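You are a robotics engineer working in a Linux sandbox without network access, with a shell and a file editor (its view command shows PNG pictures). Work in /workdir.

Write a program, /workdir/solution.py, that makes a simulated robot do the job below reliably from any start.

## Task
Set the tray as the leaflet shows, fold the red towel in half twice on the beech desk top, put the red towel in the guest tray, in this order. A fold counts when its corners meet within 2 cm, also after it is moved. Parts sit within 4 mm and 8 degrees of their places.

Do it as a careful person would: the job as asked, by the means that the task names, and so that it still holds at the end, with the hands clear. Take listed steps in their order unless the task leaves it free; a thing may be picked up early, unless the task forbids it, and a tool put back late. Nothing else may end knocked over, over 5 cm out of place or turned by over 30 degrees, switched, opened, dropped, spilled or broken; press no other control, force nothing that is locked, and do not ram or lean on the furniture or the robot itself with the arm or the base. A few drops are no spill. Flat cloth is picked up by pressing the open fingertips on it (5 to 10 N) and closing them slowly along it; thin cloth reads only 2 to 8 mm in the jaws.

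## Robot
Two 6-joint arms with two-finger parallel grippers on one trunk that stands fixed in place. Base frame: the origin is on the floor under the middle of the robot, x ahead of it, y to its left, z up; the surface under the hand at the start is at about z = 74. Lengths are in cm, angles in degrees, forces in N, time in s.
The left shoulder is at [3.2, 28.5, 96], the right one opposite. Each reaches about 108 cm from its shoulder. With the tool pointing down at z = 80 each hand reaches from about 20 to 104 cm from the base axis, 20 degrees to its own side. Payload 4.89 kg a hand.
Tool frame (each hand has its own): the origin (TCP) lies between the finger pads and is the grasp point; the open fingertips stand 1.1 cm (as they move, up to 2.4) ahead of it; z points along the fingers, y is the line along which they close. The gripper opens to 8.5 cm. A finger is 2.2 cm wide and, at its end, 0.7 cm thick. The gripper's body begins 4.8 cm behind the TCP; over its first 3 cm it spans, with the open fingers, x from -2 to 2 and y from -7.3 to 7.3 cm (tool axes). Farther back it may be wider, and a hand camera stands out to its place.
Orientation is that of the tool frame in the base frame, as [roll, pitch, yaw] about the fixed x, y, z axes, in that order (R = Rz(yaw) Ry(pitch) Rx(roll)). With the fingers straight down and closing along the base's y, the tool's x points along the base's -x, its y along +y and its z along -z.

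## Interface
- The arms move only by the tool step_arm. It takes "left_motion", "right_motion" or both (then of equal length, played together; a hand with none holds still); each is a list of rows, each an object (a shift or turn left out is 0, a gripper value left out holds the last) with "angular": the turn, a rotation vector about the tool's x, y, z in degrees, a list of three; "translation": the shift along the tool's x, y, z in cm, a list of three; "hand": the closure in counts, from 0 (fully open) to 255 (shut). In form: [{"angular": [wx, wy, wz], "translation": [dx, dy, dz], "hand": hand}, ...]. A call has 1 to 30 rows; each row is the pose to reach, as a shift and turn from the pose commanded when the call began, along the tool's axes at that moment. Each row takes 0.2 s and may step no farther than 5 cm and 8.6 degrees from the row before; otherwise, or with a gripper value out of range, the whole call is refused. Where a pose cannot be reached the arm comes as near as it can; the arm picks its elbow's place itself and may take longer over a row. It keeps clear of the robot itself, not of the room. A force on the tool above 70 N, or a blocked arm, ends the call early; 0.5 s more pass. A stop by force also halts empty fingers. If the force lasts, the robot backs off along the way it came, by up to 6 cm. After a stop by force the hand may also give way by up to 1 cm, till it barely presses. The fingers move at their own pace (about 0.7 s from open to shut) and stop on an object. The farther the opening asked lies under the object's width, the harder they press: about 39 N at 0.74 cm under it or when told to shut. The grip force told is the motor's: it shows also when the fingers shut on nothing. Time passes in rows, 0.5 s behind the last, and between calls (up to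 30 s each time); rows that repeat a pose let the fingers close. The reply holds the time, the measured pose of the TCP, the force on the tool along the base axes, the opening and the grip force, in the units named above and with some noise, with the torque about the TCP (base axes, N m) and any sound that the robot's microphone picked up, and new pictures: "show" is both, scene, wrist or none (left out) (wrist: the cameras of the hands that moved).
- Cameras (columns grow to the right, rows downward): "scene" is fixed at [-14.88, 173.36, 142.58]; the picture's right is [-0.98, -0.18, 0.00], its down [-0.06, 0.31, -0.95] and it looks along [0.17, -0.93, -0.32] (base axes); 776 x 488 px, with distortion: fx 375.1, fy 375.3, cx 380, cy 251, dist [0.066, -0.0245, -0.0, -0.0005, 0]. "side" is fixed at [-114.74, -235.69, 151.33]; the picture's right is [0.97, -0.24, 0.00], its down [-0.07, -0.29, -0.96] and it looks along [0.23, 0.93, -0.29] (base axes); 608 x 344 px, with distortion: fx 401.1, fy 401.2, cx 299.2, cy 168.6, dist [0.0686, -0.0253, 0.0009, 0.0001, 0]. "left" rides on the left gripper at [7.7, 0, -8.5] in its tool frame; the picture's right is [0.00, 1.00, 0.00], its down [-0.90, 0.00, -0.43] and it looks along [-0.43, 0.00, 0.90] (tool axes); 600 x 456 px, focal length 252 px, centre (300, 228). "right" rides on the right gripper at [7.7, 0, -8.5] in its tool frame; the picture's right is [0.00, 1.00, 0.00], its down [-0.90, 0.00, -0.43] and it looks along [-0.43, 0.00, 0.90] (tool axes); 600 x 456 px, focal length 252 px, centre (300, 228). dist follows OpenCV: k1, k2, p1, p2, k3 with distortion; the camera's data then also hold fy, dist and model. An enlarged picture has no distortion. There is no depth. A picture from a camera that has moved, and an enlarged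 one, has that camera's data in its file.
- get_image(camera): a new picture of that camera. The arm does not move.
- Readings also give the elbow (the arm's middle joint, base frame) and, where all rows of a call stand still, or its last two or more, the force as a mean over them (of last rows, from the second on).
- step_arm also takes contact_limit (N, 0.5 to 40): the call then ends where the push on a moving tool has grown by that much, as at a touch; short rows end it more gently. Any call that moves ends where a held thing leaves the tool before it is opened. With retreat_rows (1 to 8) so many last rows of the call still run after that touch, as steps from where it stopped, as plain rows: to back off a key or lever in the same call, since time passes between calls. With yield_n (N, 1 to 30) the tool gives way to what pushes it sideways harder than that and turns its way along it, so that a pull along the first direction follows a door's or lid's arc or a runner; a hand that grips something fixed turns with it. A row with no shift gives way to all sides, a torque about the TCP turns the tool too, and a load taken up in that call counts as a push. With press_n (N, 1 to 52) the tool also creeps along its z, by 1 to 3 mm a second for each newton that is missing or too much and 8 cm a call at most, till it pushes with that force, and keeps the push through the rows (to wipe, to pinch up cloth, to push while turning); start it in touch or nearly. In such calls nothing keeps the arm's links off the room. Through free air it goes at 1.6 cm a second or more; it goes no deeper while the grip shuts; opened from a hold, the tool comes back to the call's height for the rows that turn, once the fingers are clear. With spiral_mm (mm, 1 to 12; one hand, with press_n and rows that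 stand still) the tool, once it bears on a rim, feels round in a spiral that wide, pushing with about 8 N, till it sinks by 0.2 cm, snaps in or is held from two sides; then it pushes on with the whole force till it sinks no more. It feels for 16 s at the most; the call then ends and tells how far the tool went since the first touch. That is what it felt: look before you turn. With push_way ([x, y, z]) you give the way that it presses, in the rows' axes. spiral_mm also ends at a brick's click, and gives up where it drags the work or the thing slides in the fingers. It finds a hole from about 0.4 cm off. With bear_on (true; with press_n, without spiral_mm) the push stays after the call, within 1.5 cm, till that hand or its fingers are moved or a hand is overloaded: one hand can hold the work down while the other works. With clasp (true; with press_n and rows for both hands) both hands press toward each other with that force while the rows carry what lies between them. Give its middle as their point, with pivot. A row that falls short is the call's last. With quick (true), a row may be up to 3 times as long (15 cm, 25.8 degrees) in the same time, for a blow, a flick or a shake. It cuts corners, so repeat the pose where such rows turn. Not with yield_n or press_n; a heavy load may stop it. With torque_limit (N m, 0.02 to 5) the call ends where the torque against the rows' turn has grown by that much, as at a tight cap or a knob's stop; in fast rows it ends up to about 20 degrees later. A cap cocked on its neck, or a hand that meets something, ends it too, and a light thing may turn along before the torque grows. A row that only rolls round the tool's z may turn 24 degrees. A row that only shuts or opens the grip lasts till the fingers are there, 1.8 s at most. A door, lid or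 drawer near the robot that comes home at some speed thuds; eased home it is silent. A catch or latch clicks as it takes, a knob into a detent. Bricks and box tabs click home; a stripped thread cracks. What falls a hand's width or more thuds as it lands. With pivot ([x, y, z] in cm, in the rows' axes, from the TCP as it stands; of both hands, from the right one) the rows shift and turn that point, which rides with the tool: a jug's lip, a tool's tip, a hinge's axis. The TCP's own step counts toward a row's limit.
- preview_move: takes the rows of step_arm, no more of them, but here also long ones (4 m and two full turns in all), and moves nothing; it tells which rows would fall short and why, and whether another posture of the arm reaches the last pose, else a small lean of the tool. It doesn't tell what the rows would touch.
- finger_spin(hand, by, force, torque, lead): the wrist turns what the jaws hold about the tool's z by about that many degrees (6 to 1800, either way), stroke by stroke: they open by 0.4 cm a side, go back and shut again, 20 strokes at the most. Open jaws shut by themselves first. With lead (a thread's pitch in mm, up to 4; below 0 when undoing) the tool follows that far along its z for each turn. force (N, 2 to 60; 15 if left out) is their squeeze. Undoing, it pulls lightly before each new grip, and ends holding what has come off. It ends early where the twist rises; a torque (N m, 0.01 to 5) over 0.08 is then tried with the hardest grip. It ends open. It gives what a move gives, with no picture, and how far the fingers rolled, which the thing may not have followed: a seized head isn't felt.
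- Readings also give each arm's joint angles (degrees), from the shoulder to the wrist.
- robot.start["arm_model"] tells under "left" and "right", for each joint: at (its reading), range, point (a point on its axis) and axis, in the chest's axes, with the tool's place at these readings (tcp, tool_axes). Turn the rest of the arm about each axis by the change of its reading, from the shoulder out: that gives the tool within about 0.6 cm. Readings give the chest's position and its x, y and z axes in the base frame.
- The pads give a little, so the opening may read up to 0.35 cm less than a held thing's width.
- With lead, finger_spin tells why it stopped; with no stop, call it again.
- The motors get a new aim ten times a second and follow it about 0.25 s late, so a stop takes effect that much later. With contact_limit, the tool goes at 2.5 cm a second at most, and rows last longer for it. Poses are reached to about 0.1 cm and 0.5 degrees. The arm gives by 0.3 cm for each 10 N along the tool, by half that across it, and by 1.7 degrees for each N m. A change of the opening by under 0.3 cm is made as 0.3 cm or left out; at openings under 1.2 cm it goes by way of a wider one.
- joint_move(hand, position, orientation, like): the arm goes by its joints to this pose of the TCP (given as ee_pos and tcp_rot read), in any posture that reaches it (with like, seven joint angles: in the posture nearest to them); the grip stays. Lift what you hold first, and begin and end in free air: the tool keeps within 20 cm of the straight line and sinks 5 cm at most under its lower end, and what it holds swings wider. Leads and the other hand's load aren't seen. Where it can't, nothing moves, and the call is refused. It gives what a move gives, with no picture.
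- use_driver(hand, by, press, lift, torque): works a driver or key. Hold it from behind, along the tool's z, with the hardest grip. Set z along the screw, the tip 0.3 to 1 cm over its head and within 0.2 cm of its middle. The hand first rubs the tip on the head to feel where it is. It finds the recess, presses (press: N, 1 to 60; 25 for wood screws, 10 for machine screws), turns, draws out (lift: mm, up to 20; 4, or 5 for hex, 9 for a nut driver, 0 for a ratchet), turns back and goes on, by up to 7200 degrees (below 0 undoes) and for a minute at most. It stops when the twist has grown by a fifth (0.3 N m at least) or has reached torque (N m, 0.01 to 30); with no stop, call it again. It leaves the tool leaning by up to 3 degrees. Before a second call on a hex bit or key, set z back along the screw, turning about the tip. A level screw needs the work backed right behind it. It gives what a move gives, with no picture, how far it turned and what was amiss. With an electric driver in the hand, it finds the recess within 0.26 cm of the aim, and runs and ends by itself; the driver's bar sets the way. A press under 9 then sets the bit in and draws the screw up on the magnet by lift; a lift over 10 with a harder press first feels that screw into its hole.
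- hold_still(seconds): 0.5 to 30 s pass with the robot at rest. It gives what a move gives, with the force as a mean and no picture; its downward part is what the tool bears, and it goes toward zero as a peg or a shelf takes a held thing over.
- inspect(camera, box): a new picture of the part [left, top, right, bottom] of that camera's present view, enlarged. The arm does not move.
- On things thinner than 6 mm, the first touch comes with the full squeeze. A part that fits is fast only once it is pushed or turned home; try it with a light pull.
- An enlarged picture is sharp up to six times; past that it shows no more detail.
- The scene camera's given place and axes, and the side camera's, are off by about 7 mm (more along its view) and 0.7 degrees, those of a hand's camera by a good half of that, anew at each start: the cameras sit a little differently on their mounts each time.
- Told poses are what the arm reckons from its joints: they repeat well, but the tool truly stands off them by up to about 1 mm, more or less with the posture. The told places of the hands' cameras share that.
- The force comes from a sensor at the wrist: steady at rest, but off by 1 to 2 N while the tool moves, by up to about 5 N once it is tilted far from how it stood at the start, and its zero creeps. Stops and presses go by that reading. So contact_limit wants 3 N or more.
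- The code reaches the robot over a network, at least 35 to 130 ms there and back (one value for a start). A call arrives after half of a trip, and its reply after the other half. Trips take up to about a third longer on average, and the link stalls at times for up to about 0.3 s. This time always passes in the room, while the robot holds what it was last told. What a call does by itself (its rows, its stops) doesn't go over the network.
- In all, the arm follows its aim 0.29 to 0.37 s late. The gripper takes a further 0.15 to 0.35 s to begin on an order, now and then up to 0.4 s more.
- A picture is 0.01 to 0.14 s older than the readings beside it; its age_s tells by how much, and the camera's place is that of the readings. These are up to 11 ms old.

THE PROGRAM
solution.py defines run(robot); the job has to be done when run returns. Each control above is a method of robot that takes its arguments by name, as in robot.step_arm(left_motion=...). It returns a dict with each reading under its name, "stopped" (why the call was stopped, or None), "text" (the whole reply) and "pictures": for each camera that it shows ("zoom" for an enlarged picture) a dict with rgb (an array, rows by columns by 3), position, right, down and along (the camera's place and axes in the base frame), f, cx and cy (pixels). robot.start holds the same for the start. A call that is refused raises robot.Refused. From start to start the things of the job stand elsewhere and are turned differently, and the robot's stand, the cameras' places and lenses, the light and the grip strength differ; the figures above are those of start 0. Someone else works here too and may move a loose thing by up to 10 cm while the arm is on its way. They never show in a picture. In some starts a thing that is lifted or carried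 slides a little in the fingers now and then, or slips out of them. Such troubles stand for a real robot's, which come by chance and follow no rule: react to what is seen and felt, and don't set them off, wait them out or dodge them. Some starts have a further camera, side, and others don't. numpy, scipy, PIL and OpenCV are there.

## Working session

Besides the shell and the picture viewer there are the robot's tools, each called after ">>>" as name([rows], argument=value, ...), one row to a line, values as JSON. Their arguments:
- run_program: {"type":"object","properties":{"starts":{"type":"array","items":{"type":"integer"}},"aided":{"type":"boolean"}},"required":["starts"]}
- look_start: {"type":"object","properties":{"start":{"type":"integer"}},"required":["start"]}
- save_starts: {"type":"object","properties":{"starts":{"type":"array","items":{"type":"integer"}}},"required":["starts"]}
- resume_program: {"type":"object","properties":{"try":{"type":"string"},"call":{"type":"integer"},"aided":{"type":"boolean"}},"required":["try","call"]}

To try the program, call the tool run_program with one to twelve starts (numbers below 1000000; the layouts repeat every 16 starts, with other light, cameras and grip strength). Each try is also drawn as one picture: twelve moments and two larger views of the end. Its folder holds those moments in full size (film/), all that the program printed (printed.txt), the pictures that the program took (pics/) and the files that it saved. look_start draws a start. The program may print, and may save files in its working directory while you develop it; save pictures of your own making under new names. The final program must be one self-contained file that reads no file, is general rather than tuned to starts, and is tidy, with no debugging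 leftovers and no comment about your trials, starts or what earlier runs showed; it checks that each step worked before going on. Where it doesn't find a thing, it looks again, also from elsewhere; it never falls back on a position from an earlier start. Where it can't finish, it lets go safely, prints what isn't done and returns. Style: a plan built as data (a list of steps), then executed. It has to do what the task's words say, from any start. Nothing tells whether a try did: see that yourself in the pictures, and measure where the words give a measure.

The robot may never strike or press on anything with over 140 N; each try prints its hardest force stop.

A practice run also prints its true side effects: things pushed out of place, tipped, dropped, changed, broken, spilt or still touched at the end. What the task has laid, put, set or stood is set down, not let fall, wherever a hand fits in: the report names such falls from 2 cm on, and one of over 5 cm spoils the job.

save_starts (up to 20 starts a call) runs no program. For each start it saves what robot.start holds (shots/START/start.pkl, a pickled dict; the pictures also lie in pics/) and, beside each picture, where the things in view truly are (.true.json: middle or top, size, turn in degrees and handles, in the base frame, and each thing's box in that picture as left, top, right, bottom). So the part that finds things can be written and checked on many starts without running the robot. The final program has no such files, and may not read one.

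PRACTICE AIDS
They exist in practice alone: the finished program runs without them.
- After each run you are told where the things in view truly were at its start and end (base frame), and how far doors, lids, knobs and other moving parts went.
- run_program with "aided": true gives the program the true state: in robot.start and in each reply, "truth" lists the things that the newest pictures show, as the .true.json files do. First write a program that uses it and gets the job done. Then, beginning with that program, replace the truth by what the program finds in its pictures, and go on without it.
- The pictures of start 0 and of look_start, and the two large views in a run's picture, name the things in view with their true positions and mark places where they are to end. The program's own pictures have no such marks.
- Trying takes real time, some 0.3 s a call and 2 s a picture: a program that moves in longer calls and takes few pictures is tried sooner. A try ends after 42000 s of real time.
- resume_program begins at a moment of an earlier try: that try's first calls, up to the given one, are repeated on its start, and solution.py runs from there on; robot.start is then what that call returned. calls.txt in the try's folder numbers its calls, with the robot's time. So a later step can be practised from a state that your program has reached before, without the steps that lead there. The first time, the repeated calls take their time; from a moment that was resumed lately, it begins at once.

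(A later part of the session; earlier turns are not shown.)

```bash
cd /workdir && cat src/g_towel.py
```

```text
# ---------------------------------------------------------------- handling the towel

PINCH_FORCE = 7.0
UPRIGHT = np.zeros(2)
ROLL = {"left": -90.0, "right": 90.0}
OVERHANG = 2.6
LEAST_READING = {1: 0.06, 2: 0.18, 4: 0.35}  # of the jaws' opening, shut on so many layers


def other_hand(hand):
    return HANDS[1 - HANDS.index(hand)]


def work_centre(bench):
    """The middle of the free desk top beside the tray."""
    return np.array([bench.front + 17.0, max(bench.places[BIG_RING][1] + 41.0, 6.0)])


def fingertips(bench, hand):
    pose = bench.arms.pose(hand)
    return (pose[:3] + tip_length(0.0) * axes_of(pose)[:, 2])[:2]


def hand_at(bench, hand, xy, height, yaw):
    return bench.arms.reaching(hand, xy, bench.desk + height, yaw)


def hands_at(bench, grips, height, opening=0.0):
    """Poses for grips {hand: (place, yaw, lean)}.  A hand that stands close behind the other leans back from it."""
    poses, far = {}, None
    for hand in sorted(grips, key=lambda hand: -grips[hand][0][0]):
        xy, yaw, lean = grips[hand]
        if far:
            way = grips[far][0] - xy
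            needed = poses[far][4:] @ unit(way) + 15.0 - 1.5 * (np.linalg.norm(way) - 15.0)
            lean = lean + max(needed, 0.0) * ramp(unit(way)[0], 0.0, 0.5) * unit(way)
        poses[hand], far = bench.arms.reaching(hand, xy, bench.desk + height, yaw, opening, lean), hand
    return poses


def along_path(stations):
    return {hand: [poses[hand] for poses in stations] for hand in stations[0]}


def see_towel(bench, hand, xy, height=0.3):
    """Look down on the towel with one hand, the other out of the way; if need be from other places."""
    for hand, place in ((hand, xy), ("left", (75.0, 32.0)), ("right", (75.0, -32.0)), ("left", (64.0, 0.0))):
        for _ in range(2):
            above, other = bench.within_reach(hand, pose_at(place, bench.desk + 38.0)), other_hand(hand)
            bench.go_both({hand: [bench.raised(hand, 14.0), above], other: [bench.raised(other, 14.0), bench.parked(other)]},
                          opening=OPEN, show="wrist")
            bench.cloth = Cloth(bench, bench.shown(hand), height)
            snapshot(bench, hand, bench.cloth)
            if bench.cloth.is_whole():
                return bench.cloth
            if bench.cloth.share < 0.02:
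                break
            place = bench.cloth.points.mean(axis=0)
    raise Trouble("the towel is not to be seen")


def holds_cloth(bench, hand, layers=1):
    return LEAST_READING[layers] < bench.arms.opening(hand) < 1.8


def check_pinch(bench, hands):
    for hand in hands:
        if not holds_cloth(bench, hand):
            raise Trouble(f"the towel is not in the {hand} hand")


def bear(bench, hands, force, **options):
    """Press the fingertips down till they bear with about this force."""
    for _ in range(4):
        bench.arms.rest(hands, 4, press_n=force, **options)
        if min(bench.arms.force(hand)[2] for hand in hands) > 0.6 * force:
            return
    raise Trouble("the fingers do not bear on the towel")


def touch(bench, grips, opening, force=PINCH_FORCE, **options):
    """Press the open fingertips on the cloth, if it still lies as last seen.  Grips are {hand: (place, yaw, lean)}."""
    bench.go_both(along_path([hands_at(bench, grips, height, opening) for height in (12.0, 0.9)]), opening=opening, show="wrist")
    for hand, (xy, _, _) in grips.items():
        close = Cloth(bench, bench.shown(hand))
        changed = (close.mask != bench.cloth.mask)[close.seen & bench.cloth.seen & within(xy, 10.0)]
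        note('   touch', hand, np.round(xy, 1), 'changed %.2f' % np.mean(changed))
        if changed.sum() > 0.35 * len(changed):
            raise Trouble("the towel has been moved")
    bear(bench, list(grips), force, **options)


def pinch(bench, grips, opening):
    """Gather the cloth between the fingertips into a ridge, and raise it a little."""
    arms, hands = bench.arms, list(grips)
    touch(bench, grips, opening)
    if arms.grip(hands, *np.linspace(opening, 1.3, int(opening))[1:], 0.0, press_n=PINCH_FORCE):
        arms.grip(hands, 1.3, 0.0, press_n=PINCH_FORCE)
    carry(bench, {hand: [shifted(arms.pose(hand), z=3.0)] for hand in hands}, step=2.0)
    note('   pinched', [bench.arms.opening(hand) for hand in hands])


def corner_grip(corner, depth, yaw_near=0.0):
    """The grip across a corner, with the yaw nearest to the one given."""
    return corner.tip + depth * corner.inward, yaw_near + wrap(bearing(corner.inward) - yaw_near, 180.0), UPRIGHT


def carry(bench, paths, step=2.5):
    bench.go_both(paths, step=step, show="wrist")
    check_pinch(bench, paths)


def lift(bench, hands, height=9.0):
    """Raise the open hands.  The robot may stop once for each, where the cloth comes off its fingertips."""
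    paths = {hand: [bench.within_reach(hand, shifted(bench.arms.pose(hand), z=height))] for hand in hands}
    if all(bench.arms.move(paths, step=3.0) for _ in hands):
        bench.go_both(paths, step=3.0)


def let_go(bench, hands, opening=4.5):
    bench.arms.grip(hands, opening / 2, opening)
    lift(bench, hands)


def lay_on_desk(bench, hand):
    """Bring the towel that hangs from this hand over the free desk top, and lay it down there."""
    arms, centre = bench.arms, work_centre(bench)
    yaw = np.clip(arms.pose(hand)[3], -90.0, 90.0)
    way = ((centre, 40.0), (centre + 10.0 * SIDE[hand] * LEFT, 2.5))
    arms.move({hand: [bench.raised(hand, 30.0)] + [hand_at(bench, hand, xy, height, yaw) for xy, height in way]}, step=3.0)
    let_go(bench, [hand])


def level(bench, xy, height, way, lean=75.0, roll=90.0):
    """A pose with the fingers pointing nearly level along this way, one above the other."""
    return tip_pose(xy, bench.desk + height, 0.0, bearing(way) + roll, lean * way)


def opened(pose, opening):
    """The pose at which the lower fingertip stands where it does with the jaws shut at the pose given."""
    _, jaws, along = axes_of(pose).T
    shift = (tip_length(0.0) - tip_length(opening)) * along + np.sign(jaws[2]) * jaws * opening / 2
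    return shifted(pose, shift[:2], shift[2])


def pitched(bench, hand, xy, height, way, pitch, toward):
    """The pose of a hand that pointed level along a way, once the direction "toward" has dipped by this angle."""
    axes = swing(-pitch * toward) @ axes_of(level(bench, xy, 0.0, way, 90.0, ROLL[hand]))
    return pose_of(np.append(xy, bench.desk + height) - tip_length(0.0) * axes[:, 2], axes, ROLL[hand])


def clamp(bench, places, layers):
    """Take the layers that jut out over the desk's edge flat between the jaws.  Places are {hand: (place, way)}.  Returns where."""
    arms = bench.arms

    def before_edge(xy, way, distance):
        return xy + way * (bench.front - distance - FINGER_WIDTH / 2 * abs(way[1]) - xy[0]) / way[0]

    def poses(distance, height, opening, lean=75.0):
        return {hand: opened(level(bench, before_edge(xy, way, distance), height, way, lean, ROLL[hand]), opening)
                for hand, (xy, way) in places.items()}

    bench.go_both(along_path([poses(7.0, 15.0, 5.5, 50.0), poses(5.5, -2.1, 5.5)]), opening=5.5)
    bench.go_both(along_path([poses(0.45, -2.1, 5.5)]), step=2.0, show="wrist")
    bench.go_both(along_path([poses(0.8, -0.4, 5.5)]), step=0.7, show="wrist")
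    arms.grip_moving(poses(0.5, -0.2, 1.3), 5.5, 1.3)
    arms.grip(list(places), 1.3, 0.0, show="wrist")
    note('   clamped', [arms.opening(hand) for hand in places])
    if max(np.linalg.norm(arms.force(hand)) for hand in places) > 12.0:
        raise Trouble("the jaws have caught the desk")
    if not all(holds_cloth(bench, hand, layers) for hand in places):
        bench.farther = min(bench.farther + 0.7, 1.4)
        raise Trouble("the jaws did not close on all layers of the towel")
    bench.farther = 0.0
    return {hand: before_edge(*place, 0.5) for hand, place in places.items()}


def unclamp(bench):
    """Open the right hand's jaws upward and draw the lower finger out from under the cloth."""
    pose = opened(bench.arms.pose("right"), 4.0)
    bench.arms.grip_moving({"right": pose}, 0.9, 4.0, show="wrist")
    along = axes_of(pose)[:, 2]
    back = shifted(pose, -4.0 * along[:2], -4.0 * along[2])
    bench.go("right", back, shifted(back, -3.0 * unit(along[:2]), 9.0), step=1.5, show="wrist")


class Line:
    """The towel hanging between both hands, as from a clothes line."""

    def __init__(self, bench, leans=None):
        left, right = (fingertips(bench, hand) for hand in HANDS)
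        self.bench, self.leans = bench, leans or dict.fromkeys(HANDS, UPRIGHT)
        self.middle, self.width, self.angle = (left + right) / 2, gap(left, right), 90.0 + wrap(bearing(left - right) - 90.0)
        self.twists = {hand: bench.arms.pose(hand)[3] - self.angle for hand in HANDS}
        self.height = 3.0

    def _poses(self, middle, height, angle):
        half = heading(angle) * self.width / 2
        return hands_at(self.bench, {hand: (middle + SIDE[hand] * half, angle + self.twists[hand], self.leans[hand]) for hand in HANDS}, height)

    def go(self, *way, angle=90.0):
        """Carry it through these places (its middle, its height), turned so that it runs at this angle toward the left hand."""
        states = [np.array([*self.middle, self.height, self.angle])]
        for middle, height in way:
            count = int(abs(angle - states[-1][3]) / 15.0) + 1
            states += list(np.linspace(states[-1], [*middle, height, angle], count + 1)[1:])
        carry(self.bench, along_path([self._poses(state[:2], *state[2:]) for state in states[1:]]))
        (self.middle, self.height), self.angle = way[-1], angle

    def stretch(self, most):
        """Draw the hands apart till the cloth pulls, and keep a width that just holds it straight."""
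        arms, more = self.bench.arms, heading(self.angle) * (most - self.width) / 2
        arms.move({hand: [shifted(arms.pose(hand), SIDE[hand] * more)] for hand in HANDS}, step=0.5, contact_limit=3.0)
        check_pinch(self.bench, HANDS)
        self.width = gap(*(fingertips(self.bench, hand) for hand in HANDS)) - 0.7
        note('   stretched to %.1f' % (self.width + 0.7))


# ---------------------------------------------------------------- spreading the towel

FLAT = np.array([TOWEL_SHORT, TOWEL_LONG])
CORNER_DEPTH = 2.6


def pick_corner(bench, hand):
    """The most pointed corner that has room for the hand and lies within its reach."""
    cloth = bench.cloth
    free = bare_wood([cloth.view], bench.desk) | ~cloth.seen | ndimage.binary_dilation(cloth.mask, disc(1.5))
    things = GRID[~ndimage.binary_closing(free, disc(1.0), border_value=1) & (GRID[..., 0] > bench.front + 3.0)]
    middle = cloth.points.mean(axis=0)

    def cost(corner):
        xy, yaw, _ = corner_grip(corner, 3.0)
        room = np.linalg.norm(things - xy, axis=1).min(initial=10.0)
        reach = min(bench.arms.spare_reach(hand, tip_pose(xy, bench.desk, 0.0, yaw)), xy[0] - bench.front - 1.0)
        evenness = cloth.weave(xy, 5.0)[1]
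        return corner.angle - 3.0 * gap(corner.tip, middle) - 80.0 * evenness - 12.0 * room - 15.0 * min(reach, 2.0)

    farthest = cloth.points[np.argmax(np.linalg.norm(cloth.points - middle, axis=1))]
    return min(cloth.corners() or [cloth.corner_at(farthest)], key=cost)


def fetch(bench):
    """Bring the towel over from the right hand's side of the desk."""
    pinch(bench, {"right": (bench.cloth.points.mean(axis=0), 0.0, UPRIGHT)}, 5.0)
    bench.folded = False
    lay_on_desk(bench, "right")


def trail(bench):
    """Lift the towel by a corner with the left hand and draw it out lengthwise on the desk.

    A folded towel is pinched well inside its open corner: there only the uppermost layer comes along.
    """
    (x, y), cloth = work_centre(bench), bench.cloth
    corner = cloth.corner_at(cloth.near_corners()[1]) if bench.folded else pick_corner(bench, "left")
    grip = corner_grip(corner, 6.5 if bench.folded else 2.8)
    pinch(bench, {"left": grip}, 4.8)
    bench.folded = False
    turned = -90.0 if heading(grip[1]) @ corner.inward > 0 else 90.0
    way = (((x - 2.0, y + 6.0), 45.0), ((x - 2.0, y - 24.0), 45.0), ((x - 1.0, y - 14.0), 39.0), ((x, y + 26.0), 2.5))
    carry(bench, {"left": [hand_at(bench, "left", bench.cloth.points.mean(axis=0), 26.0, grip[1])]
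                  + [hand_at(bench, "left", place, height, turned) for place, height in way]}, step=3.3)


def lay_diagonal(bench):
    """Take the far end of the trailed towel too, and lay it down creased along its diagonal."""
    (x, y), front = work_centre(bench), bench.front
    cloth = bench.cloth = Cloth(bench, bench.view_from("right", (x, y - 8.0), 36.0))
    snapshot(bench, "right", cloth)
    lengths = np.linalg.norm(cloth.points - fingertips(bench, "left"), axis=1)
    if lengths.max(initial=0.0) < 24.0:
        raise Trouble("the towel is still bunched up")
    pinch(bench, {"right": corner_grip(cloth.corner_at(cloth.points[np.argmax(lengths)], 6.0), 3.0, 90.0)}, 6.0)
    line = Line(bench)
    line.width, line.twists = line.width - 1.0, {"left": bench.arms.pose("left")[3] - 90.0, "right": 0.0}
    line.go(((x, y), 12.0), ((front + 28.0, y), 25.0))
    line.stretch(44.0)
    line.go(((front + 31.0, y), 23.0), ((front + 26.0, y), 18.0), ((front + 8.0, y), 1.2))
    let_go(bench, HANDS)


def comb(line, reach, height):
    """Lay the hanging towel down away from the robot.  Its tail is drawn over the desk's edge, which leaves it flat."""
    (_, y), front = work_centre(line.bench), line.bench.front
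    line.go(((front - 5.0, y), 28.0))
    line.go(((front - 3.0, y), 22.5), ((front + 12.0, y), 10.0), ((front + reach, y), height))


def lay_flat(bench, corners):
    """Lift a long edge by its left and right corner till the towel hangs open, and lay it down with that edge leading."""
    (left, right), (x, y) = corners, work_centre(bench)
    normal = across(left.tip - right.tip)
    outward = np.sign(normal[0] * (normal @ (left.tip - bench.cloth.points.mean(axis=0))))
    yaws = {hand: 45.0 * SIDE[hand] * outward for hand in HANDS}
    pinch(bench, {hand: corner_grip(corner, CORNER_DEPTH, 0.8 * yaws[hand]) for hand, corner in zip(HANDS, corners)}, 2 * CORNER_DEPTH)
    line = Line(bench)
    line.width, line.twists = min(line.width, 31.0), {hand: yaws[hand] - 90.0 for hand in HANDS}
    line.go(((x, y), 14.0), ((x - 8.0 * outward, y), 28.0))
    line.stretch(38.0)
    comb(line, 27.0, 1.0)
    let_go(bench, HANDS, 2 * CORNER_DEPTH)


def lies_open(bench):
    """Whether the towel lies spread out with a straight long edge toward the robot."""
    cloth = bench.cloth
    if cloth.share < 0.62:
        return False
    left, right = cloth.near_corners()
    middle, along = (left + right) / 2, unit(left - right)
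    bow = cloth.span(-across(along), along, middle @ along - 6.0, middle @ along + 6.0)[0] + middle @ across(along)
    ahead, aside = middle - (bench.front, work_centre(bench)[1])
    note('   open? share %.2f' % cloth.share, left.round(1), right.round(1), 'length %.1f bow %.1f' % (gap(left, right), bow), round(cloth.box.skew, 1))
    return (abs(gap(left, right) - TOWEL_LONG) < 2.5 and abs(bow) < 3.0 and abs(bearing(along) - 90.0) < 15.0
            and abs(cloth.box.skew) < 15.0 and -3.0 < ahead < 14.0 and abs(aside) < 12.0)


def spread_towel(bench):
    """Open the towel out, each time from the edge that lies best."""
    lays = 0
    see_towel(bench, "left", bench.cloth.box.centre if bench.cloth else work_centre(bench) + 18.0 * LEFT)
    for _ in range(7):
        if lies_open(bench):
            return
        corners = lays < 2 and not bench.folded and bench.cloth.free_edge()
        lays = lays + 1 if corners else 0
        if corners:
            lay_flat(bench, corners)
        elif bench.cloth.box.centre[1] < work_centre(bench)[1] - 18.0:
            fetch(bench)
        else:
            trail(bench)
            lay_diagonal(bench)
        see_towel(bench, "left", work_centre(bench), 0.2)


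def jut_edge(bench):
    """Press on the towel behind its near corners and push these out over the desk's edge.  Returns where they are then."""
    corners = dict(zip(HANDS, bench.cloth.near_corners()))
    edge = corners["left"] - corners["right"]
    yaw, half = bearing(edge) - 90.0, np.linalg.norm(edge) / 2 + 0.1
    ends = {hand: np.array([bench.front - OVERHANG - bench.farther, work_centre(bench)[1] + SIDE[hand] * half]) for hand in HANDS}
    inset = {hand: np.array([4.7 + bench.farther, -3.4 * SIDE[hand]]) for hand in HANDS}
    touch(bench, {hand: (turned(corners[hand] + inset[hand], corners[hand], yaw), yaw, UPRIGHT) for hand in HANDS}, 4.0)
    bench.go_both({hand: [pose_at(ends[hand] + inset[hand], bench.arms.pose(hand)[2])] for hand in HANDS}, step=1.0, press_n=6.0, show="wrist")
    lift(bench, HANDS)
    return ends


def turn_over(bench):
    """Take the near corners flat in the jaws, which leaves no crease in them, and lay the towel down by them."""
    arms, ways = bench.arms, {hand: heading(18.0 * SIDE[hand]) for hand in HANDS}
    grips = clamp(bench, {hand: (corner - 1.6 * SIDE[hand] * LEFT, ways[hand]) for hand, corner in jut_edge(bench).items()}, 1)
    rise = ((1.5, 5.0, 25.0), (6.0, 15.0, 50.0), (8.0, 28.0, 80.0))
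    carry(bench, {hand: [pitched(bench, hand, grips[hand] + out * AHEAD, height, ways[hand], pitch, AHEAD) for out, height, pitch in rise]
                  for hand in HANDS})
    line = Line(bench, {hand: arms.pose(hand)[4:] for hand in HANDS})
    line.height, line.width = 28.0, line.width - 0.5
    line.stretch(line.width + 5.0)
    comb(line, 27.5, 0.4)
    arms.grip_moving({hand: shifted(arms.pose(hand), 1.25 * AHEAD, 0.2) for hand in HANDS}, 0.9, 2.5, show="wrist")
    bench.go_both({hand: [bench.within_reach(hand, shifted(arms.pose(hand), 2.2 * AHEAD, z)) for z in (0.0, 8.0)] for hand in HANDS}, step=1.5, show="wrist")
    see_towel(bench, "left", work_centre(bench), 0.2)


def lies_flat(bench):
    cloth = bench.cloth
    note('   flat? share %.2f' % cloth.share, cloth.box.size.round(1), 'short', cloth.shortfalls(FLAT).round(1))
    return lies_open(bench) and cloth.shortfalls(FLAT).max() < 1.2


def smooth_towel(bench):
    """Turn the towel over till no corner is turned in any more."""
    for _ in range(3):
        turn_over(bench)
        if lies_flat(bench) or not lies_open(bench):
            return


# ---------------------------------------------------------------- folding the towel

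HALVED = np.array([19.5, TOWEL_SHORT])
QUARTERED = np.array([19.6, 13.5])
COMPARTMENT = np.array([24.4, 19.8])
SKEW = 12.0
JUT = 3.1  # how far the corners of several layers are to jut out over the desk's edge


def crease_ends(cloth, inset):
    """The near and the far end of the line that halves the towel between its left and its right edge."""
    away, left = cloth.box.axes
    ends = []
    for side in (-1.0, 1.0):
        middle = cloth.beside(1, side, 1.5, 4.5).mean()
        ends.append(middle * left + (cloth.span(side * away, left, middle - 2.5, middle + 2.5)[1] - inset) * side * away)
    return ends


def fold_once(bench):
    """Lift the towel by its middle line, so that its halves hang side by side, and lay it down over the desk's edge.

    It is laid askew, so that the left pair of corners juts out over the edge where the jaws can get under it.
    """
    near, far = crease_ends(bench.cloth, 1.6)
    yaw, way, angle = bearing(far - near), heading(SKEW), 90.0 + SKEW
    pinch(bench, {"left": (far, yaw, UPRIGHT), "right": (near, yaw, UPRIGHT)}, 5.0)
    line = Line(bench)
    line.width -= 0.3
    line.go((line.middle, TOWEL_LONG / 2), angle=line.angle)
    line.stretch(line.width + 4.0)
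    end = np.array([bench.front - JUT, work_centre(bench)[1] + 11.0]) + 18.0 * way - TOWEL_SHORT / 2 * across(way)
    line.go((end - 27.0 * way, 21.0), angle=angle)
    line.go(*((end - back * way, height) for back, height in ((26.0, 13.5), (19.0, 11.0), (4.0, 2.5), (0.0, 0.7))), angle=angle)
    let_go(bench, HANDS, 4.0)
    bench.folded = True
    see_towel(bench, "right", work_centre(bench) - 6.0 * AHEAD, 0.4)


def lies_folded(cloth, size, slack):
    """Whether an even layer lies uppermost, and the outline is this large at both sides and at the near edge."""
    sizes = np.array([*(np.ptp(cloth.beside(0, side)) for side in (1.0, -1.0)), np.ptp(cloth.beside(1, -1.0))])
    note('   folded? share %.3f' % cloth.share, cloth.box.centre.round(1), cloth.box.size.round(1), round(cloth.box.skew, 1), sizes.round(1), 'even %.2f' % cloth.weave(cloth.box.centre, 25.0)[1])
    return np.abs(sizes - size[[0, 0, 1]]).max() < slack and cloth.weave(cloth.box.centre, 25.0)[1] > 0.43


def is_halved(bench):
    return lies_folded(bench.cloth, HALVED, 1.5)


def slide(bench, xy, crest, shift, turn, height):
    """Press on the crest of a crease, which ties the layers together, and slide and turn the towel by it.

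    The cloth gives a little before it follows, so the hand goes that much farther.
    """
    note('   slide', xy.round(1), np.round(shift, 1), round(turn, 1))
    centre = turned(bench.cloth.box.centre, xy, turn) + shift
    touch(bench, {"right": (xy, wrap(bearing(crest) + 45.0, 180.0) + 45.0, UPRIGHT)}, 7.5)
    pose = bench.arms.pose("right")
    bench.go("right", pose_at(pose[:2] + shift + 0.6 * unit(shift), pose[2], pose[3] + turn + 5.0 * np.sign(turn), pose[4:]), step=0.8, press_n=6.0)
    see_towel(bench, "right", centre, height)


def jut_pair(bench):
    """Turn the halved towel till its left pair of corners juts out as far as the jaws need."""
    for _ in range(3):
        box = bench.cloth.box
        missing = bench.cloth.near_corners()[0][0] - bench.front + JUT + bench.farther
        note('   overhang %.2f' % (JUT + bench.farther - missing))
        if -0.9 < missing < 0.6:
            return
        turn = np.clip(box.skew + 3.2 * missing, 7.0, 21.0) - box.skew
        slide(bench, box.corner((1.0, 0.0), 2.0), box.axes[1], np.clip(2.0 * missing, -5.0, 5.0) * box.axes[1], turn, 0.4)
    raise Trouble("the towel's corners do not jut out over the desk's edge")


def fold_twice(bench):
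    """Turn the left half over onto the right: its corners in the right hand's jaws, its far end in the left hand's."""
    jut_pair(bench)
    arms, cloth = bench.arms, bench.cloth
    (away, left), yaw = cloth.box.axes, cloth.box.skew
    near_right, near_left = cloth.beside(1, -1.0, 0.7, 3.5)[0], cloth.beside(1, -1.0, 2.5, 5.5)[1]
    far, (far_right, far_left) = cloth.beside(0, 1.0, 3.0, 8.0)[1] - 3.5, cloth.beside(1, 1.0, 2.5, 5.5)
    start = clamp(bench, {"right": ((near_left - 1.6) * left, away)}, 2)["right"]
    end = start + (near_right + 1.3 - start @ left) * left + 0.7 * away
    touch(bench, {"left": (far * away + (far_left - 1.3) * left, yaw, 2.0 * left)}, 4.0)
    arms.grip_moving({"left": shifted(arms.pose("left"), -1.35 * left)}, 4.0, 1.3, press_n=PINCH_FORCE)
    arms.grip(["left"], 1.3, 0.0, press_n=PINCH_FORCE)
    far_start, far_end = fingertips(bench, "left"), (far + 0.4) * away + (far_right + 5.4) * left

    def arc(share):
        over, up, low = (1 - np.cos(np.pi * share)) / 2, np.sin(np.pi * share), 0.3 + 0.9 * share
        return {"right": level(bench, start + over * (end - start), low + 9.7 * up, away, 75.0 - 15.0 * share, 90.0 - 180.0 * share),
                "left": hand_at(bench, "left", far_start + over * (far_end - far_start), low + 7.7 * up, yaw)}

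    for shares in np.split(np.linspace(0.125, 1.0, 8), 2):
        carry(bench, along_path([arc(share) for share in shares]))
    arms.grip_moving({"left": shifted(arms.pose("left"), -1.5 * left, 0.3)}, 0.9, 3.0)
    bench.go("left", *(bench.within_reach("left", shifted(arms.pose("left"), -1.5 * left, z)) for z in (2.5, 6.0)), step=1.5, show="wrist")
    holder = {"left": (far * away + (far_right + 7.0) * left, yaw, UPRIGHT)}
    bench.go("left", *(hands_at(bench, holder, height, 3.0)["left"] for height in (7.0, 1.3)), step=2.5)
    bear(bench, ["left"], 5.0, bear_on=True, show="wrist")
    unclamp(bench)
    lift(bench, ["left"])
    see_towel(bench, "right", end + 8.0 * away + 5.0 * left, 0.8)


def is_quartered(bench):
    return lies_folded(bench.cloth, QUARTERED, 1.7)


# ---------------------------------------------------------------- laying the towel in the tray

def find_tray(bench):
    """The middle of the tray's towel compartment, as the last view of the towel shows it."""
    view, grid = bench.cloth.view, plane(WORK_X, WORK_Y, bench.desk + 1.8)
    guess = bench.rings() - 18.1 * AHEAD
    dark = np.where(view.sees(grid), 1.0 - sample(view.colour("wood"), view.project(grid)), 0.5).astype(np.float32)
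    x, y = np.meshgrid(np.arange(-60, 61) * CELL, np.arange(-60, 61) * CELL, indexing="ij")
    outside = np.maximum(-x - 12.85, np.abs(y) - 10.5)
    kernel = np.where((np.abs(outside) < 1.3) & (x < 10.0), -np.sign(outside), 0.0)
    score = cv2.filter2D(dark, -1, (kernel / np.sum(kernel > 0)).astype(np.float32)) * within(guess, 12.0)
    centre = GRID[np.unravel_index(np.argmax(score), score.shape)]
    note('   tray', centre, 'guess', guess.round(1), 'score %.2f' % score.max())
    if score.max() < 0.5:
        bench.cloth.view = bench.view_from("right", guess, 38.0)
        return None
    for shape in RINGS + PARTS:
        bench.places[shape] = bench.places[shape] + np.append(centre - guess, 0.0)
    return centre


def see_tray(bench):
    for _ in range(2):
        centre = find_tray(bench)
        if centre is not None:
            return centre
    raise Trouble("the tray is not to be seen")


def jut_stack(bench):
    """Slide the folded towel square to the desk's edge, till its stack of corners juts out over it."""
    for slides in itertools.count():
        box, goal = bench.cloth.box, bench.front - 2.75 - bench.farther
        stack = bench.cloth.near_corners()[1] + 1.8 * box.axes[1]
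        note('   overhang %.2f skew %.1f' % (bench.front - stack[0], box.skew))
        if -0.9 < stack[0] - goal < 0.45 and abs(box.skew) < 10.0:
            return stack
        if slides == 4:
            raise Trouble("the towel's corners do not jut out over the desk's edge")
        xy, turn = box.corner((1.0, 1.0), (8.0, 2.3)), -box.skew * (abs(box.skew) > 7.0)
        slide(bench, xy, box.axes[0], (goal - turned(stack, xy, turn)[0]) * AHEAD, turn, 0.8)


def stow_towel(bench):
    """Take all four corners in the jaws, so that they stay together, and lay the towel down in the tray."""
    stack = jut_stack(bench)
    box, tray = bench.cloth.box, see_tray(bench)
    start = clamp(bench, {"right": (stack, box.axes[0])}, 4)["right"]
    lever = box.axes @ (box.corner((1.0, 0.0), QUARTERED[0] / 2) - start)
    way, end = unit(lever), tray - lever
    hang = way @ (lever + QUARTERED / 2) + 0.5

    def pose(xy, height, pitch, ahead=AHEAD):
        return pitched(bench, "right", xy, height, ahead, pitch, turned(way, UPRIGHT, bearing(ahead)))

    rise = ((1.5, 5.0, 25.0), (6.0, 13.0, 45.0), (11.0, hang + 3.0, 65.0))
    descent = ((hang - 3.0, hang + 0.5, 65.0), (0.5 * hang, 0.78 * hang, 58.0), (2.8, 7.5, 52.0), (0.0, 2.1, 50.0))
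    carry(bench, {"right": [pose(start + out * way @ box.axes, height, pitch, box.axes[0]) for out, height, pitch in rise]
                  + [pose(end + (hang - 2.0) * way, hang + 3.5, 65.0)]})
    carry(bench, {"right": [pose(end + out * way, height, pitch) for out, height, pitch in descent]}, step=2.0)
    unclamp(bench)
    see_towel(bench, "right", tray, 1.3)


def is_stowed(bench):
    reach = np.abs(bench.cloth.points - see_tray(bench)).max(axis=0)
    note('   stowed?', reach)
    return lies_folded(bench.cloth, QUARTERED, 4.5) and np.all(reach < COMPARTMENT / 2 + 0.8)
```

```bash
cd /workdir && cat src/f_cloth.py src/h_plan.py src/d_bench.py
```

```text
# ---------------------------------------------------------------- seeing the towel

TOWEL_LONG, TOWEL_SHORT = 39.3, 27.5
AHEAD, LEFT = np.array([1.0, 0.0]), np.array([0.0, 1.0])
CORNERS = np.array([[1.0, 1.0], [-1.0, 1.0], [-1.0, -1.0], [1.0, -1.0]])


def disc(radius):
    ticks = np.arange(-round(radius / CELL), round(radius / CELL) + 1) * CELL
    return np.hypot(*np.meshgrid(ticks, ticks)) <= radius + 0.05


def within(xy, radius):
    return np.linalg.norm(GRID - xy[:2], axis=-1) < radius


@dataclass
class Corner:
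    """A point of the silhouette that juts out, the way into the cloth from it, and its angle."""

    tip: np.ndarray
    inward: np.ndarray
    angle: float


@dataclass
class Box:
    """The rectangle that the silhouette fills best."""

    centre: np.ndarray
    axes: np.ndarray  # the directions of its sides: away from the robot, and to the left
    size: np.ndarray

    @property
    def skew(self):
        return bearing(self.axes[0])

    def corner(self, signs, inset=0.0):
        return self.centre + (np.asarray(signs) * (self.size / 2 - inset)) @ self.axes


class Cloth:
    """The towel's silhouette and check pattern on the work area, as one view shows them."""

    def __init__(self, bench, view, height=0.3):
        grid = plane(WORK_X, WORK_Y, bench.desk + height)
        pixels, rings = view.project(grid), bench.rings()
        crockery = (GRID[..., 0] > rings[0] - 4.5) & (GRID[..., 1] < rings[1] + 11.0)
        self.view, self.seen = view, view.sees(grid)
        red = ndimage.binary_opening(self.seen & ~crockery & (sample(view.colour("towel"), pixels) > 0.5), disc(0.4))
        bright = sample(view.tone[..., 0], pixels)
        pale = (sample(view.colour("pale"), pixels) > 0.5) & (bright > np.sum(bright[red]) / max(red.sum(), 1) - 0.5)
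        cloth = red | pale & self.seen & ndimage.binary_dilation(red, disc(1.0)) & (GRID[..., 0] > bench.front)
        patches, _ = ndimage.label(ndimage.binary_fill_holes(ndimage.binary_closing(cloth, disc(0.75))))
        self.mask = patches == 1 + np.argmax(np.bincount(patches.ravel(), minlength=2)[1:])
        self.points = GRID[self.mask]
        self.share = len(self.points) * CELL ** 2 / (TOWEL_LONG * TOWEL_SHORT)
        self.pattern = sample(view.chroma()[..., 0], pixels)

    def is_whole(self):
        return self.share > 0.08 and self.seen[ndimage.binary_dilation(self.mask, iterations=2)].all()

    def corner_at(self, tip, radius=5.0):
        near = self.mask & within(tip, radius)
        return Corner(tip, unit(GRID[near].mean(axis=0) - tip), 360.0 * near.sum() / disc(radius).sum())

    def corners(self, radius=3.5):
        kernel = disc(radius).astype(np.float32)
        cover = cv2.filter2D(self.mask.astype(np.float32), -1, kernel / kernel.sum())
        cover[~self.mask] = 1.0
        tips = (cover == ndimage.minimum_filter(cover, size=int(6.0 / CELL))) & (cover < 0.42)
        return [self.corner_at(tip) for tip in GRID[tips]]

    def weave(self, xy, radius):
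        """The direction of the uppermost stripes around a point, up to a quarter turn, and how evenly they run (0 to 1)."""
        slope = ndimage.sobel(self.pattern, 0) + 1j * ndimage.sobel(self.pattern, 1)
        slope = slope[ndimage.binary_erosion(self.mask, iterations=2) & within(xy, radius)]
        power = np.abs(slope) ** 2 + 1e-6
        mean = np.sum(slope ** 4 / power) / (power.sum() + 1e-6)
        return np.angle(mean, deg=True) / 4, abs(mean)

    def span(self, along, aside, low, high):
        """Where the cloth begins and ends along a direction, over a band of places across it."""
        position, offset = self.points @ along, self.points @ aside
        lines = [position[np.abs(offset - middle) < 0.3] for middle in np.arange(low, high, 0.25)]
        ends = [(line.min(), line.max()) for line in lines if len(line)]
        if not ends:
            raise Trouble("the towel is out of shape")
        return np.median(ends, axis=0)

    @cached_property
    def box(self):
        angle, _ = self.weave(self.points.mean(axis=0), 25.0)
        axes = np.array([heading(angle), heading(angle + 90.0)])
        spans = np.array([self.span(along, aside, *np.percentile(self.points @ aside, (10, 90)))
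                          for along, aside in (axes, axes[::-1])])
        return Box(spans.mean(axis=1) @ axes, axes, spans[:, 1] - spans[:, 0])

    def beside(self, axis, side, low=1.0, high=4.0):
        """Where the cloth begins and ends along one axis of its box, in a band inside one of the box's edges."""
        along, aside = self.box.axes[axis], side * self.box.axes[1 - axis]
        edge = self.box.centre @ aside + self.box.size[1 - axis] / 2
        return self.span(along, aside, edge - high, edge - low)

    def near_corners(self):
        """The left and the right end of the edge that is nearest to the robot."""
        tips = [self.points[np.argmax(self.points @ (-1.0, SIDE[hand]))] for hand in HANDS]
        away, corners = -across(unit(tips[0] - tips[1])), []
        for hand, tip in zip(HANDS, tips):
            outward = SIDE[hand] * across(away)
            near = self.span(away, outward, tip @ outward - 3.0, tip @ outward - 0.5)[0]
            corners.append(near * away + self.span(outward, away, near + 0.5, near + 3.0)[1] * outward)
        return corners

    def shortfalls(self, size):
        """For each corner, how far the silhouette stays behind that of a sheet of this size."""
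        offsets = (self.points - self.box.centre) @ self.box.axes.T
        return (np.sum(size) / 2 - np.max(offsets @ CORNERS.T, axis=0)) / np.sqrt(2.0)

    def stripes_along(self, start, end):
        """How plainly unbroken stripes run beside this line, as they do beside an edge that lies uppermost."""
        along = unit(end - start)
        inward = across(along) * np.sign((self.points.mean(axis=0) - start) @ across(along))
        way, depth = (GRID - start) @ along, (GRID - start) @ inward
        band = ndimage.binary_erosion(self.mask, iterations=2) & (way > 2.0) & (way < gap(start, end) - 9.0) & (np.abs(depth - 3.5) < 3.5)
        if band.sum() * CELL ** 2 < 60.0:
            return 0.0
        values = (self.pattern[band] - self.pattern[band].mean()) / self.pattern[band].std()
        return max(abs(np.mean(values * np.exp(2j * np.pi * (depth + slope * way)[band] / period)))
                   for period in np.arange(3.6, 4.9, 0.2) for slope in np.linspace(-0.08, 0.08, 9))

    def neatness(self, corner):
        return self.weave(corner.tip + 3.5 * corner.inward, 3.5)[1]

    def free_edge(self):
        """The left and the right corner of a long edge that lies uppermost across the desk, or None."""
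        choices = []
        for first, second in itertools.permutations(self.corners(), 2):
            length = gap(first.tip, second.tip)
            if 32.0 < length < 42.0 and abs(first.tip[1] - second.tip[1]) > 0.6 * length and self.neatness(first) > 0.38:
                stripes = self.stripes_along(first.tip, second.tip)
                score = stripes + 0.5 * (self.neatness(first) + self.neatness(second)) - 0.015 * abs(length - TOWEL_LONG)
                score += 0.15 * (self.share > 0.75 and first.tip[0] > self.box.centre[0])
                if stripes > 0.27:
                    choices.append((score - 0.004 * max(second.angle - 100.0, 0.0), first, second))
        if choices:
            return sorted(max(choices, key=lambda choice: choice[0])[1:], key=lambda corner: -corner.tip[1])


# ---------------------------------------------------------------- the plan

@dataclass(frozen=True)
class Step:
    """One step of the job.  A step on the towel has a test that tells from the last look at it whether its result holds."""

    name: str
    action: Callable
    holds: Optional[Callable] = None


LEAFLET = (Seat(CUP, BIG_RING, 0.0), Seat(STRAINER, CUP, 3.2), Seat(LID, STRAINER, 4.3), Seat(POT, SMALL_RING, 0.0, -45.0))

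PLAN = [
    Step("find the tea things", survey),
    *(Step(f"set the {seat.part.name} in the {seat.base.name}", partial(set_part, seat=seat)) for seat in LEAFLET),
    Step("spread the towel out", spread_towel, lies_open),
    Step("smooth its corners", smooth_towel, lies_flat),
    Step("fold it in half", fold_once, is_halved),
    Step("fold it in half again", fold_twice, is_quartered),
    Step("lay it in the tray", stow_towel, is_stowed),
]
SETBACKS = 8


def free_hands(bench):
    """Set down what the hands hold, and take them clear."""
    arms = bench.arms
    if arms.holds_part("right"):
        let_down(bench)
    aloft = [hand for hand in HANDS if holds_cloth(bench, hand) and arms.pose(hand)[2] > bench.desk + 7.0][:1]
    for hand in reversed(HANDS):
        if hand not in aloft:
            arms.grip([hand], max(arms.opening(hand), 5.0))
            along = axes_of(arms.pose(hand))[:, 2]
            back = bench.within_reach(hand, shifted(arms.pose(hand), -5.0 * along[:2], -5.0 * along[2]))
            high = bench.within_reach(hand, shifted(back, z=max(bench.desk + 18.0 - back[2], 0.0)))
            arms.move({hand: [back, high, bench.parked(hand)]}, step=3.5)
    for hand in aloft:
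        lay_on_desk(bench, hand)


def step_to_repeat(bench, index):
    """After a setback: the last step up to this one that can start from the towel as it now lies."""
    if PLAN[index - 1].holds and PLAN[index].holds:
        see_towel(bench, "right", bench.cloth.box.centre, 0.5)
        while PLAN[index - 1].holds and not PLAN[index - 1].holds(bench):
            index -= 1
    return index


def run(robot):
    bench, index, setbacks, shaken = Bench(robot), 0, 0, False
    while index < len(PLAN) and setbacks <= SETBACKS:
        try:
            if shaken:
                free_hands(bench)
                index, shaken = step_to_repeat(bench, index), False
            step = PLAN[index]
            note('STEP', step.name)
            step.action(bench)
            if step.holds and not step.holds(bench):
                raise Trouble("the towel does not lie as it should")
            dump(bench)
            index += 1
        except (Trouble, robot.Refused) as trouble:
            print(f"setback in '{PLAN[index].name}': {trouble}")
            note('SETBACK', trouble)
            setbacks, shaken = setbacks + 1, True
    if index < len(PLAN):
        print("not done:", "; ".join(step.name for step in PLAN[index:]))
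        free_hands(bench)


# ---------------------------------------------------------------- the work place

class Bench:
    """The robot at the desk, with all that it has found out about the place."""

    def __init__(self, robot):
        self.robot = robot
        self.arms = Arms(robot)
        self.cameras = {hand: Camera() for hand in HANDS}
        self.desk = DESK_GUESS
        self.places = {}
        self.seated = []
        self.wood = None
        self.front = None
        self.cloth = None
        self.folded = False
        self.farther = 0.0  # how much farther the towel is to jut out, after the jaws have missed a layer

    def shown(self, hand):
        """The picture that came with the last move."""
        return View(self.arms.reply["pictures"][hand], self.cameras[hand], self.arms.opening(hand))

    def look(self, hand):
        picture = self.robot.get_image(camera=hand)["pictures"][hand]
        return View(picture, self.cameras[hand], self.arms.opening(hand))

    def go(self, hand, *poses, **options):
        if self.arms.move({hand: list(poses)}, **options):
            raise Trouble(f"the {hand} hand was stopped: {self.arms.halt}")

    def go_both(self, paths, **options):
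        if self.arms.move(paths, **options):
            raise Trouble(f"the hands were stopped: {self.arms.halt}")

    def raised(self, hand, height):
        pose = self.arms.pose(hand)
        pose[2] = max(pose[2], self.desk + height)
        return self.within_reach(hand, pose)

    def within_reach(self, hand, pose, spare=1.5):
        """The pose, drawn in toward the shoulder as far as the arm needs."""
        inward = unit(self.arms.links[hand]["shoulder"][:2] - pose[:2])
        while self.arms.spare_reach(hand, pose) < spare:
            pose = shifted(pose, 0.5 * inward)
        return pose

    def view_from(self, hand, xy, height, yaw=0.0):
        pose = self.within_reach(hand, pose_at(xy, self.desk + height, yaw))
        self.go(hand, self.raised(hand, min(height, 16.0)), pose, opening=OPEN, show="wrist")
        return self.shown(hand)

    def overview(self):
        """Both hands look down on the whole desk."""
        paths = {hand: [self.raised(hand, 16.0), pose_at((77.0, 23.0 * SIDE[hand]), self.desk + 42.0)] for hand in HANDS}
        self.go_both(paths, opening=OPEN, show="wrist")
        views = [self.shown(hand) for hand in HANDS]
        for view in views:
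            view.learn_tint(self.desk)
        self.wood = bare_wood(views, self.desk)
        return views

    def parked(self, hand):
        return pose_at((62.0, 42.0 * SIDE[hand]), self.desk + 28.0)

    def rings(self):
        """The point between the tray's two rings."""
        return np.mean([self.places[ring][:2] for ring in RINGS], axis=0)

    def bare_spot(self, near, but=None):
        """A place near this one with bare desk top all round it, and no part (but one) between it and the front edge."""
        room = np.minimum(ndimage.distance_transform_edt(np.pad(self.wood, 1))[1:-1, 1:-1] * CELL, 8.0)
        for shape, place in self.places.items():
            if shape is not but:
                room = np.minimum(room, np.linalg.norm(np.minimum(GRID - place[:2], (0.0, np.inf)), axis=-1) - 3.0)
        room -= 0.15 * np.linalg.norm(GRID - near, axis=-1)
        return GRID[np.unravel_index(np.argmax(room), room.shape)]


def bare_wood(views, desk):
    """The cells of the work area where some view shows bare desk top."""
    grid = plane(WORK_X, WORK_Y, desk)
    wood = np.zeros(grid.shape[:2], bool)
    for view in views:
        wood |= view.sees(grid) & (sample(view.colour("wood"), view.project(grid)) > 0.5)
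    return ndimage.binary_opening(wood, iterations=3)


def front_edge(views, desk):
    """The x at which the desk top begins."""
    wood = bare_wood(views, desk)[:, np.abs(WORK_Y) < 20.0]
    return float(np.median(WORK_X[np.argmax(wood, axis=0)])) + 2 * CELL


def find_things(views, desk):
    found = {}
    for shapes, foot in (((CUP, LID), desk), ((STRAINER, POT), desk), (RINGS, desk + TRAY_FLOOR)):
        found.update(spot_all(shapes, views, foot, taken=[place for place, _ in found.values()]))
    return {shape: place for shape, (place, score) in found.items() if score > 0.3}


def feel_desk(bench):
    """Touch a bare spot of the desk with the open fingertips."""
    arms, xy = bench.arms, bench.bare_spot((70.0, -12.0))
    bench.go("right", *(tip_pose(xy, bench.desk + height, OPEN) for height in (10.0, 2.0)))
    if arms.move({"right": [tip_pose(xy, bench.desk - 2.0, OPEN)]}, step=0.25, contact_limit=4.0):
        arms.rest(["right"])
        give = 0.03 * max(arms.reply["right_force"][2], 0.0)
        bench.desk = arms.measured("right")[2] - tip_length(OPEN) + 0.3 * give
    bench.go("right", bench.raised("right", 14.0))


def survey(bench):
    """Find the parts and the rings from several sides, and calibrate the hand cameras on them."""
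    views = bench.overview()
    for xy in ((70.0, -38.0), (80.0, -8.0), (62.0, -20.0), None):
        bench.places = find_things(views, bench.desk)
        missing = [shape.name for shape in PARTS + RINGS if shape not in bench.places]
        if not missing:
            break
        if xy is None:
            raise Trouble("not found: " + ", ".join(missing))
        views.append(bench.view_from("right", xy, 34.0))
    feel_desk(bench)
    parts, rings = (np.mean([bench.places[shape][:2] for shape in group], axis=0) for group in (PARTS, RINGS))
    views += [bench.view_from("right", parts, height, yaw) for height, yaw in ((19.0, 70.0), (21.0, -70.0))]
    ring_view = bench.view_from("right", rings + (-4.0, 2.0), 16.0, -10.0)
    bench.go("right", bench.parked("right"))
    views += [bench.view_from("left", parts + (-3.0, 7.0), height, yaw) for height, yaw in ((19.0, -90.0), (21.0, 40.0))]
    bench.go("left", bench.parked("left"))
    bench.places.update(find_things(views, bench.desk))
    for ring, (place, score) in spot_all(RINGS, [ring_view], bench.desk + TRAY_FLOOR).items():
        if score > 0.3:
            bench.places[ring] = place
    calibrate(views + [ring_view], bench.places)
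    bench.front = front_edge(views[:2], bench.desk)
```

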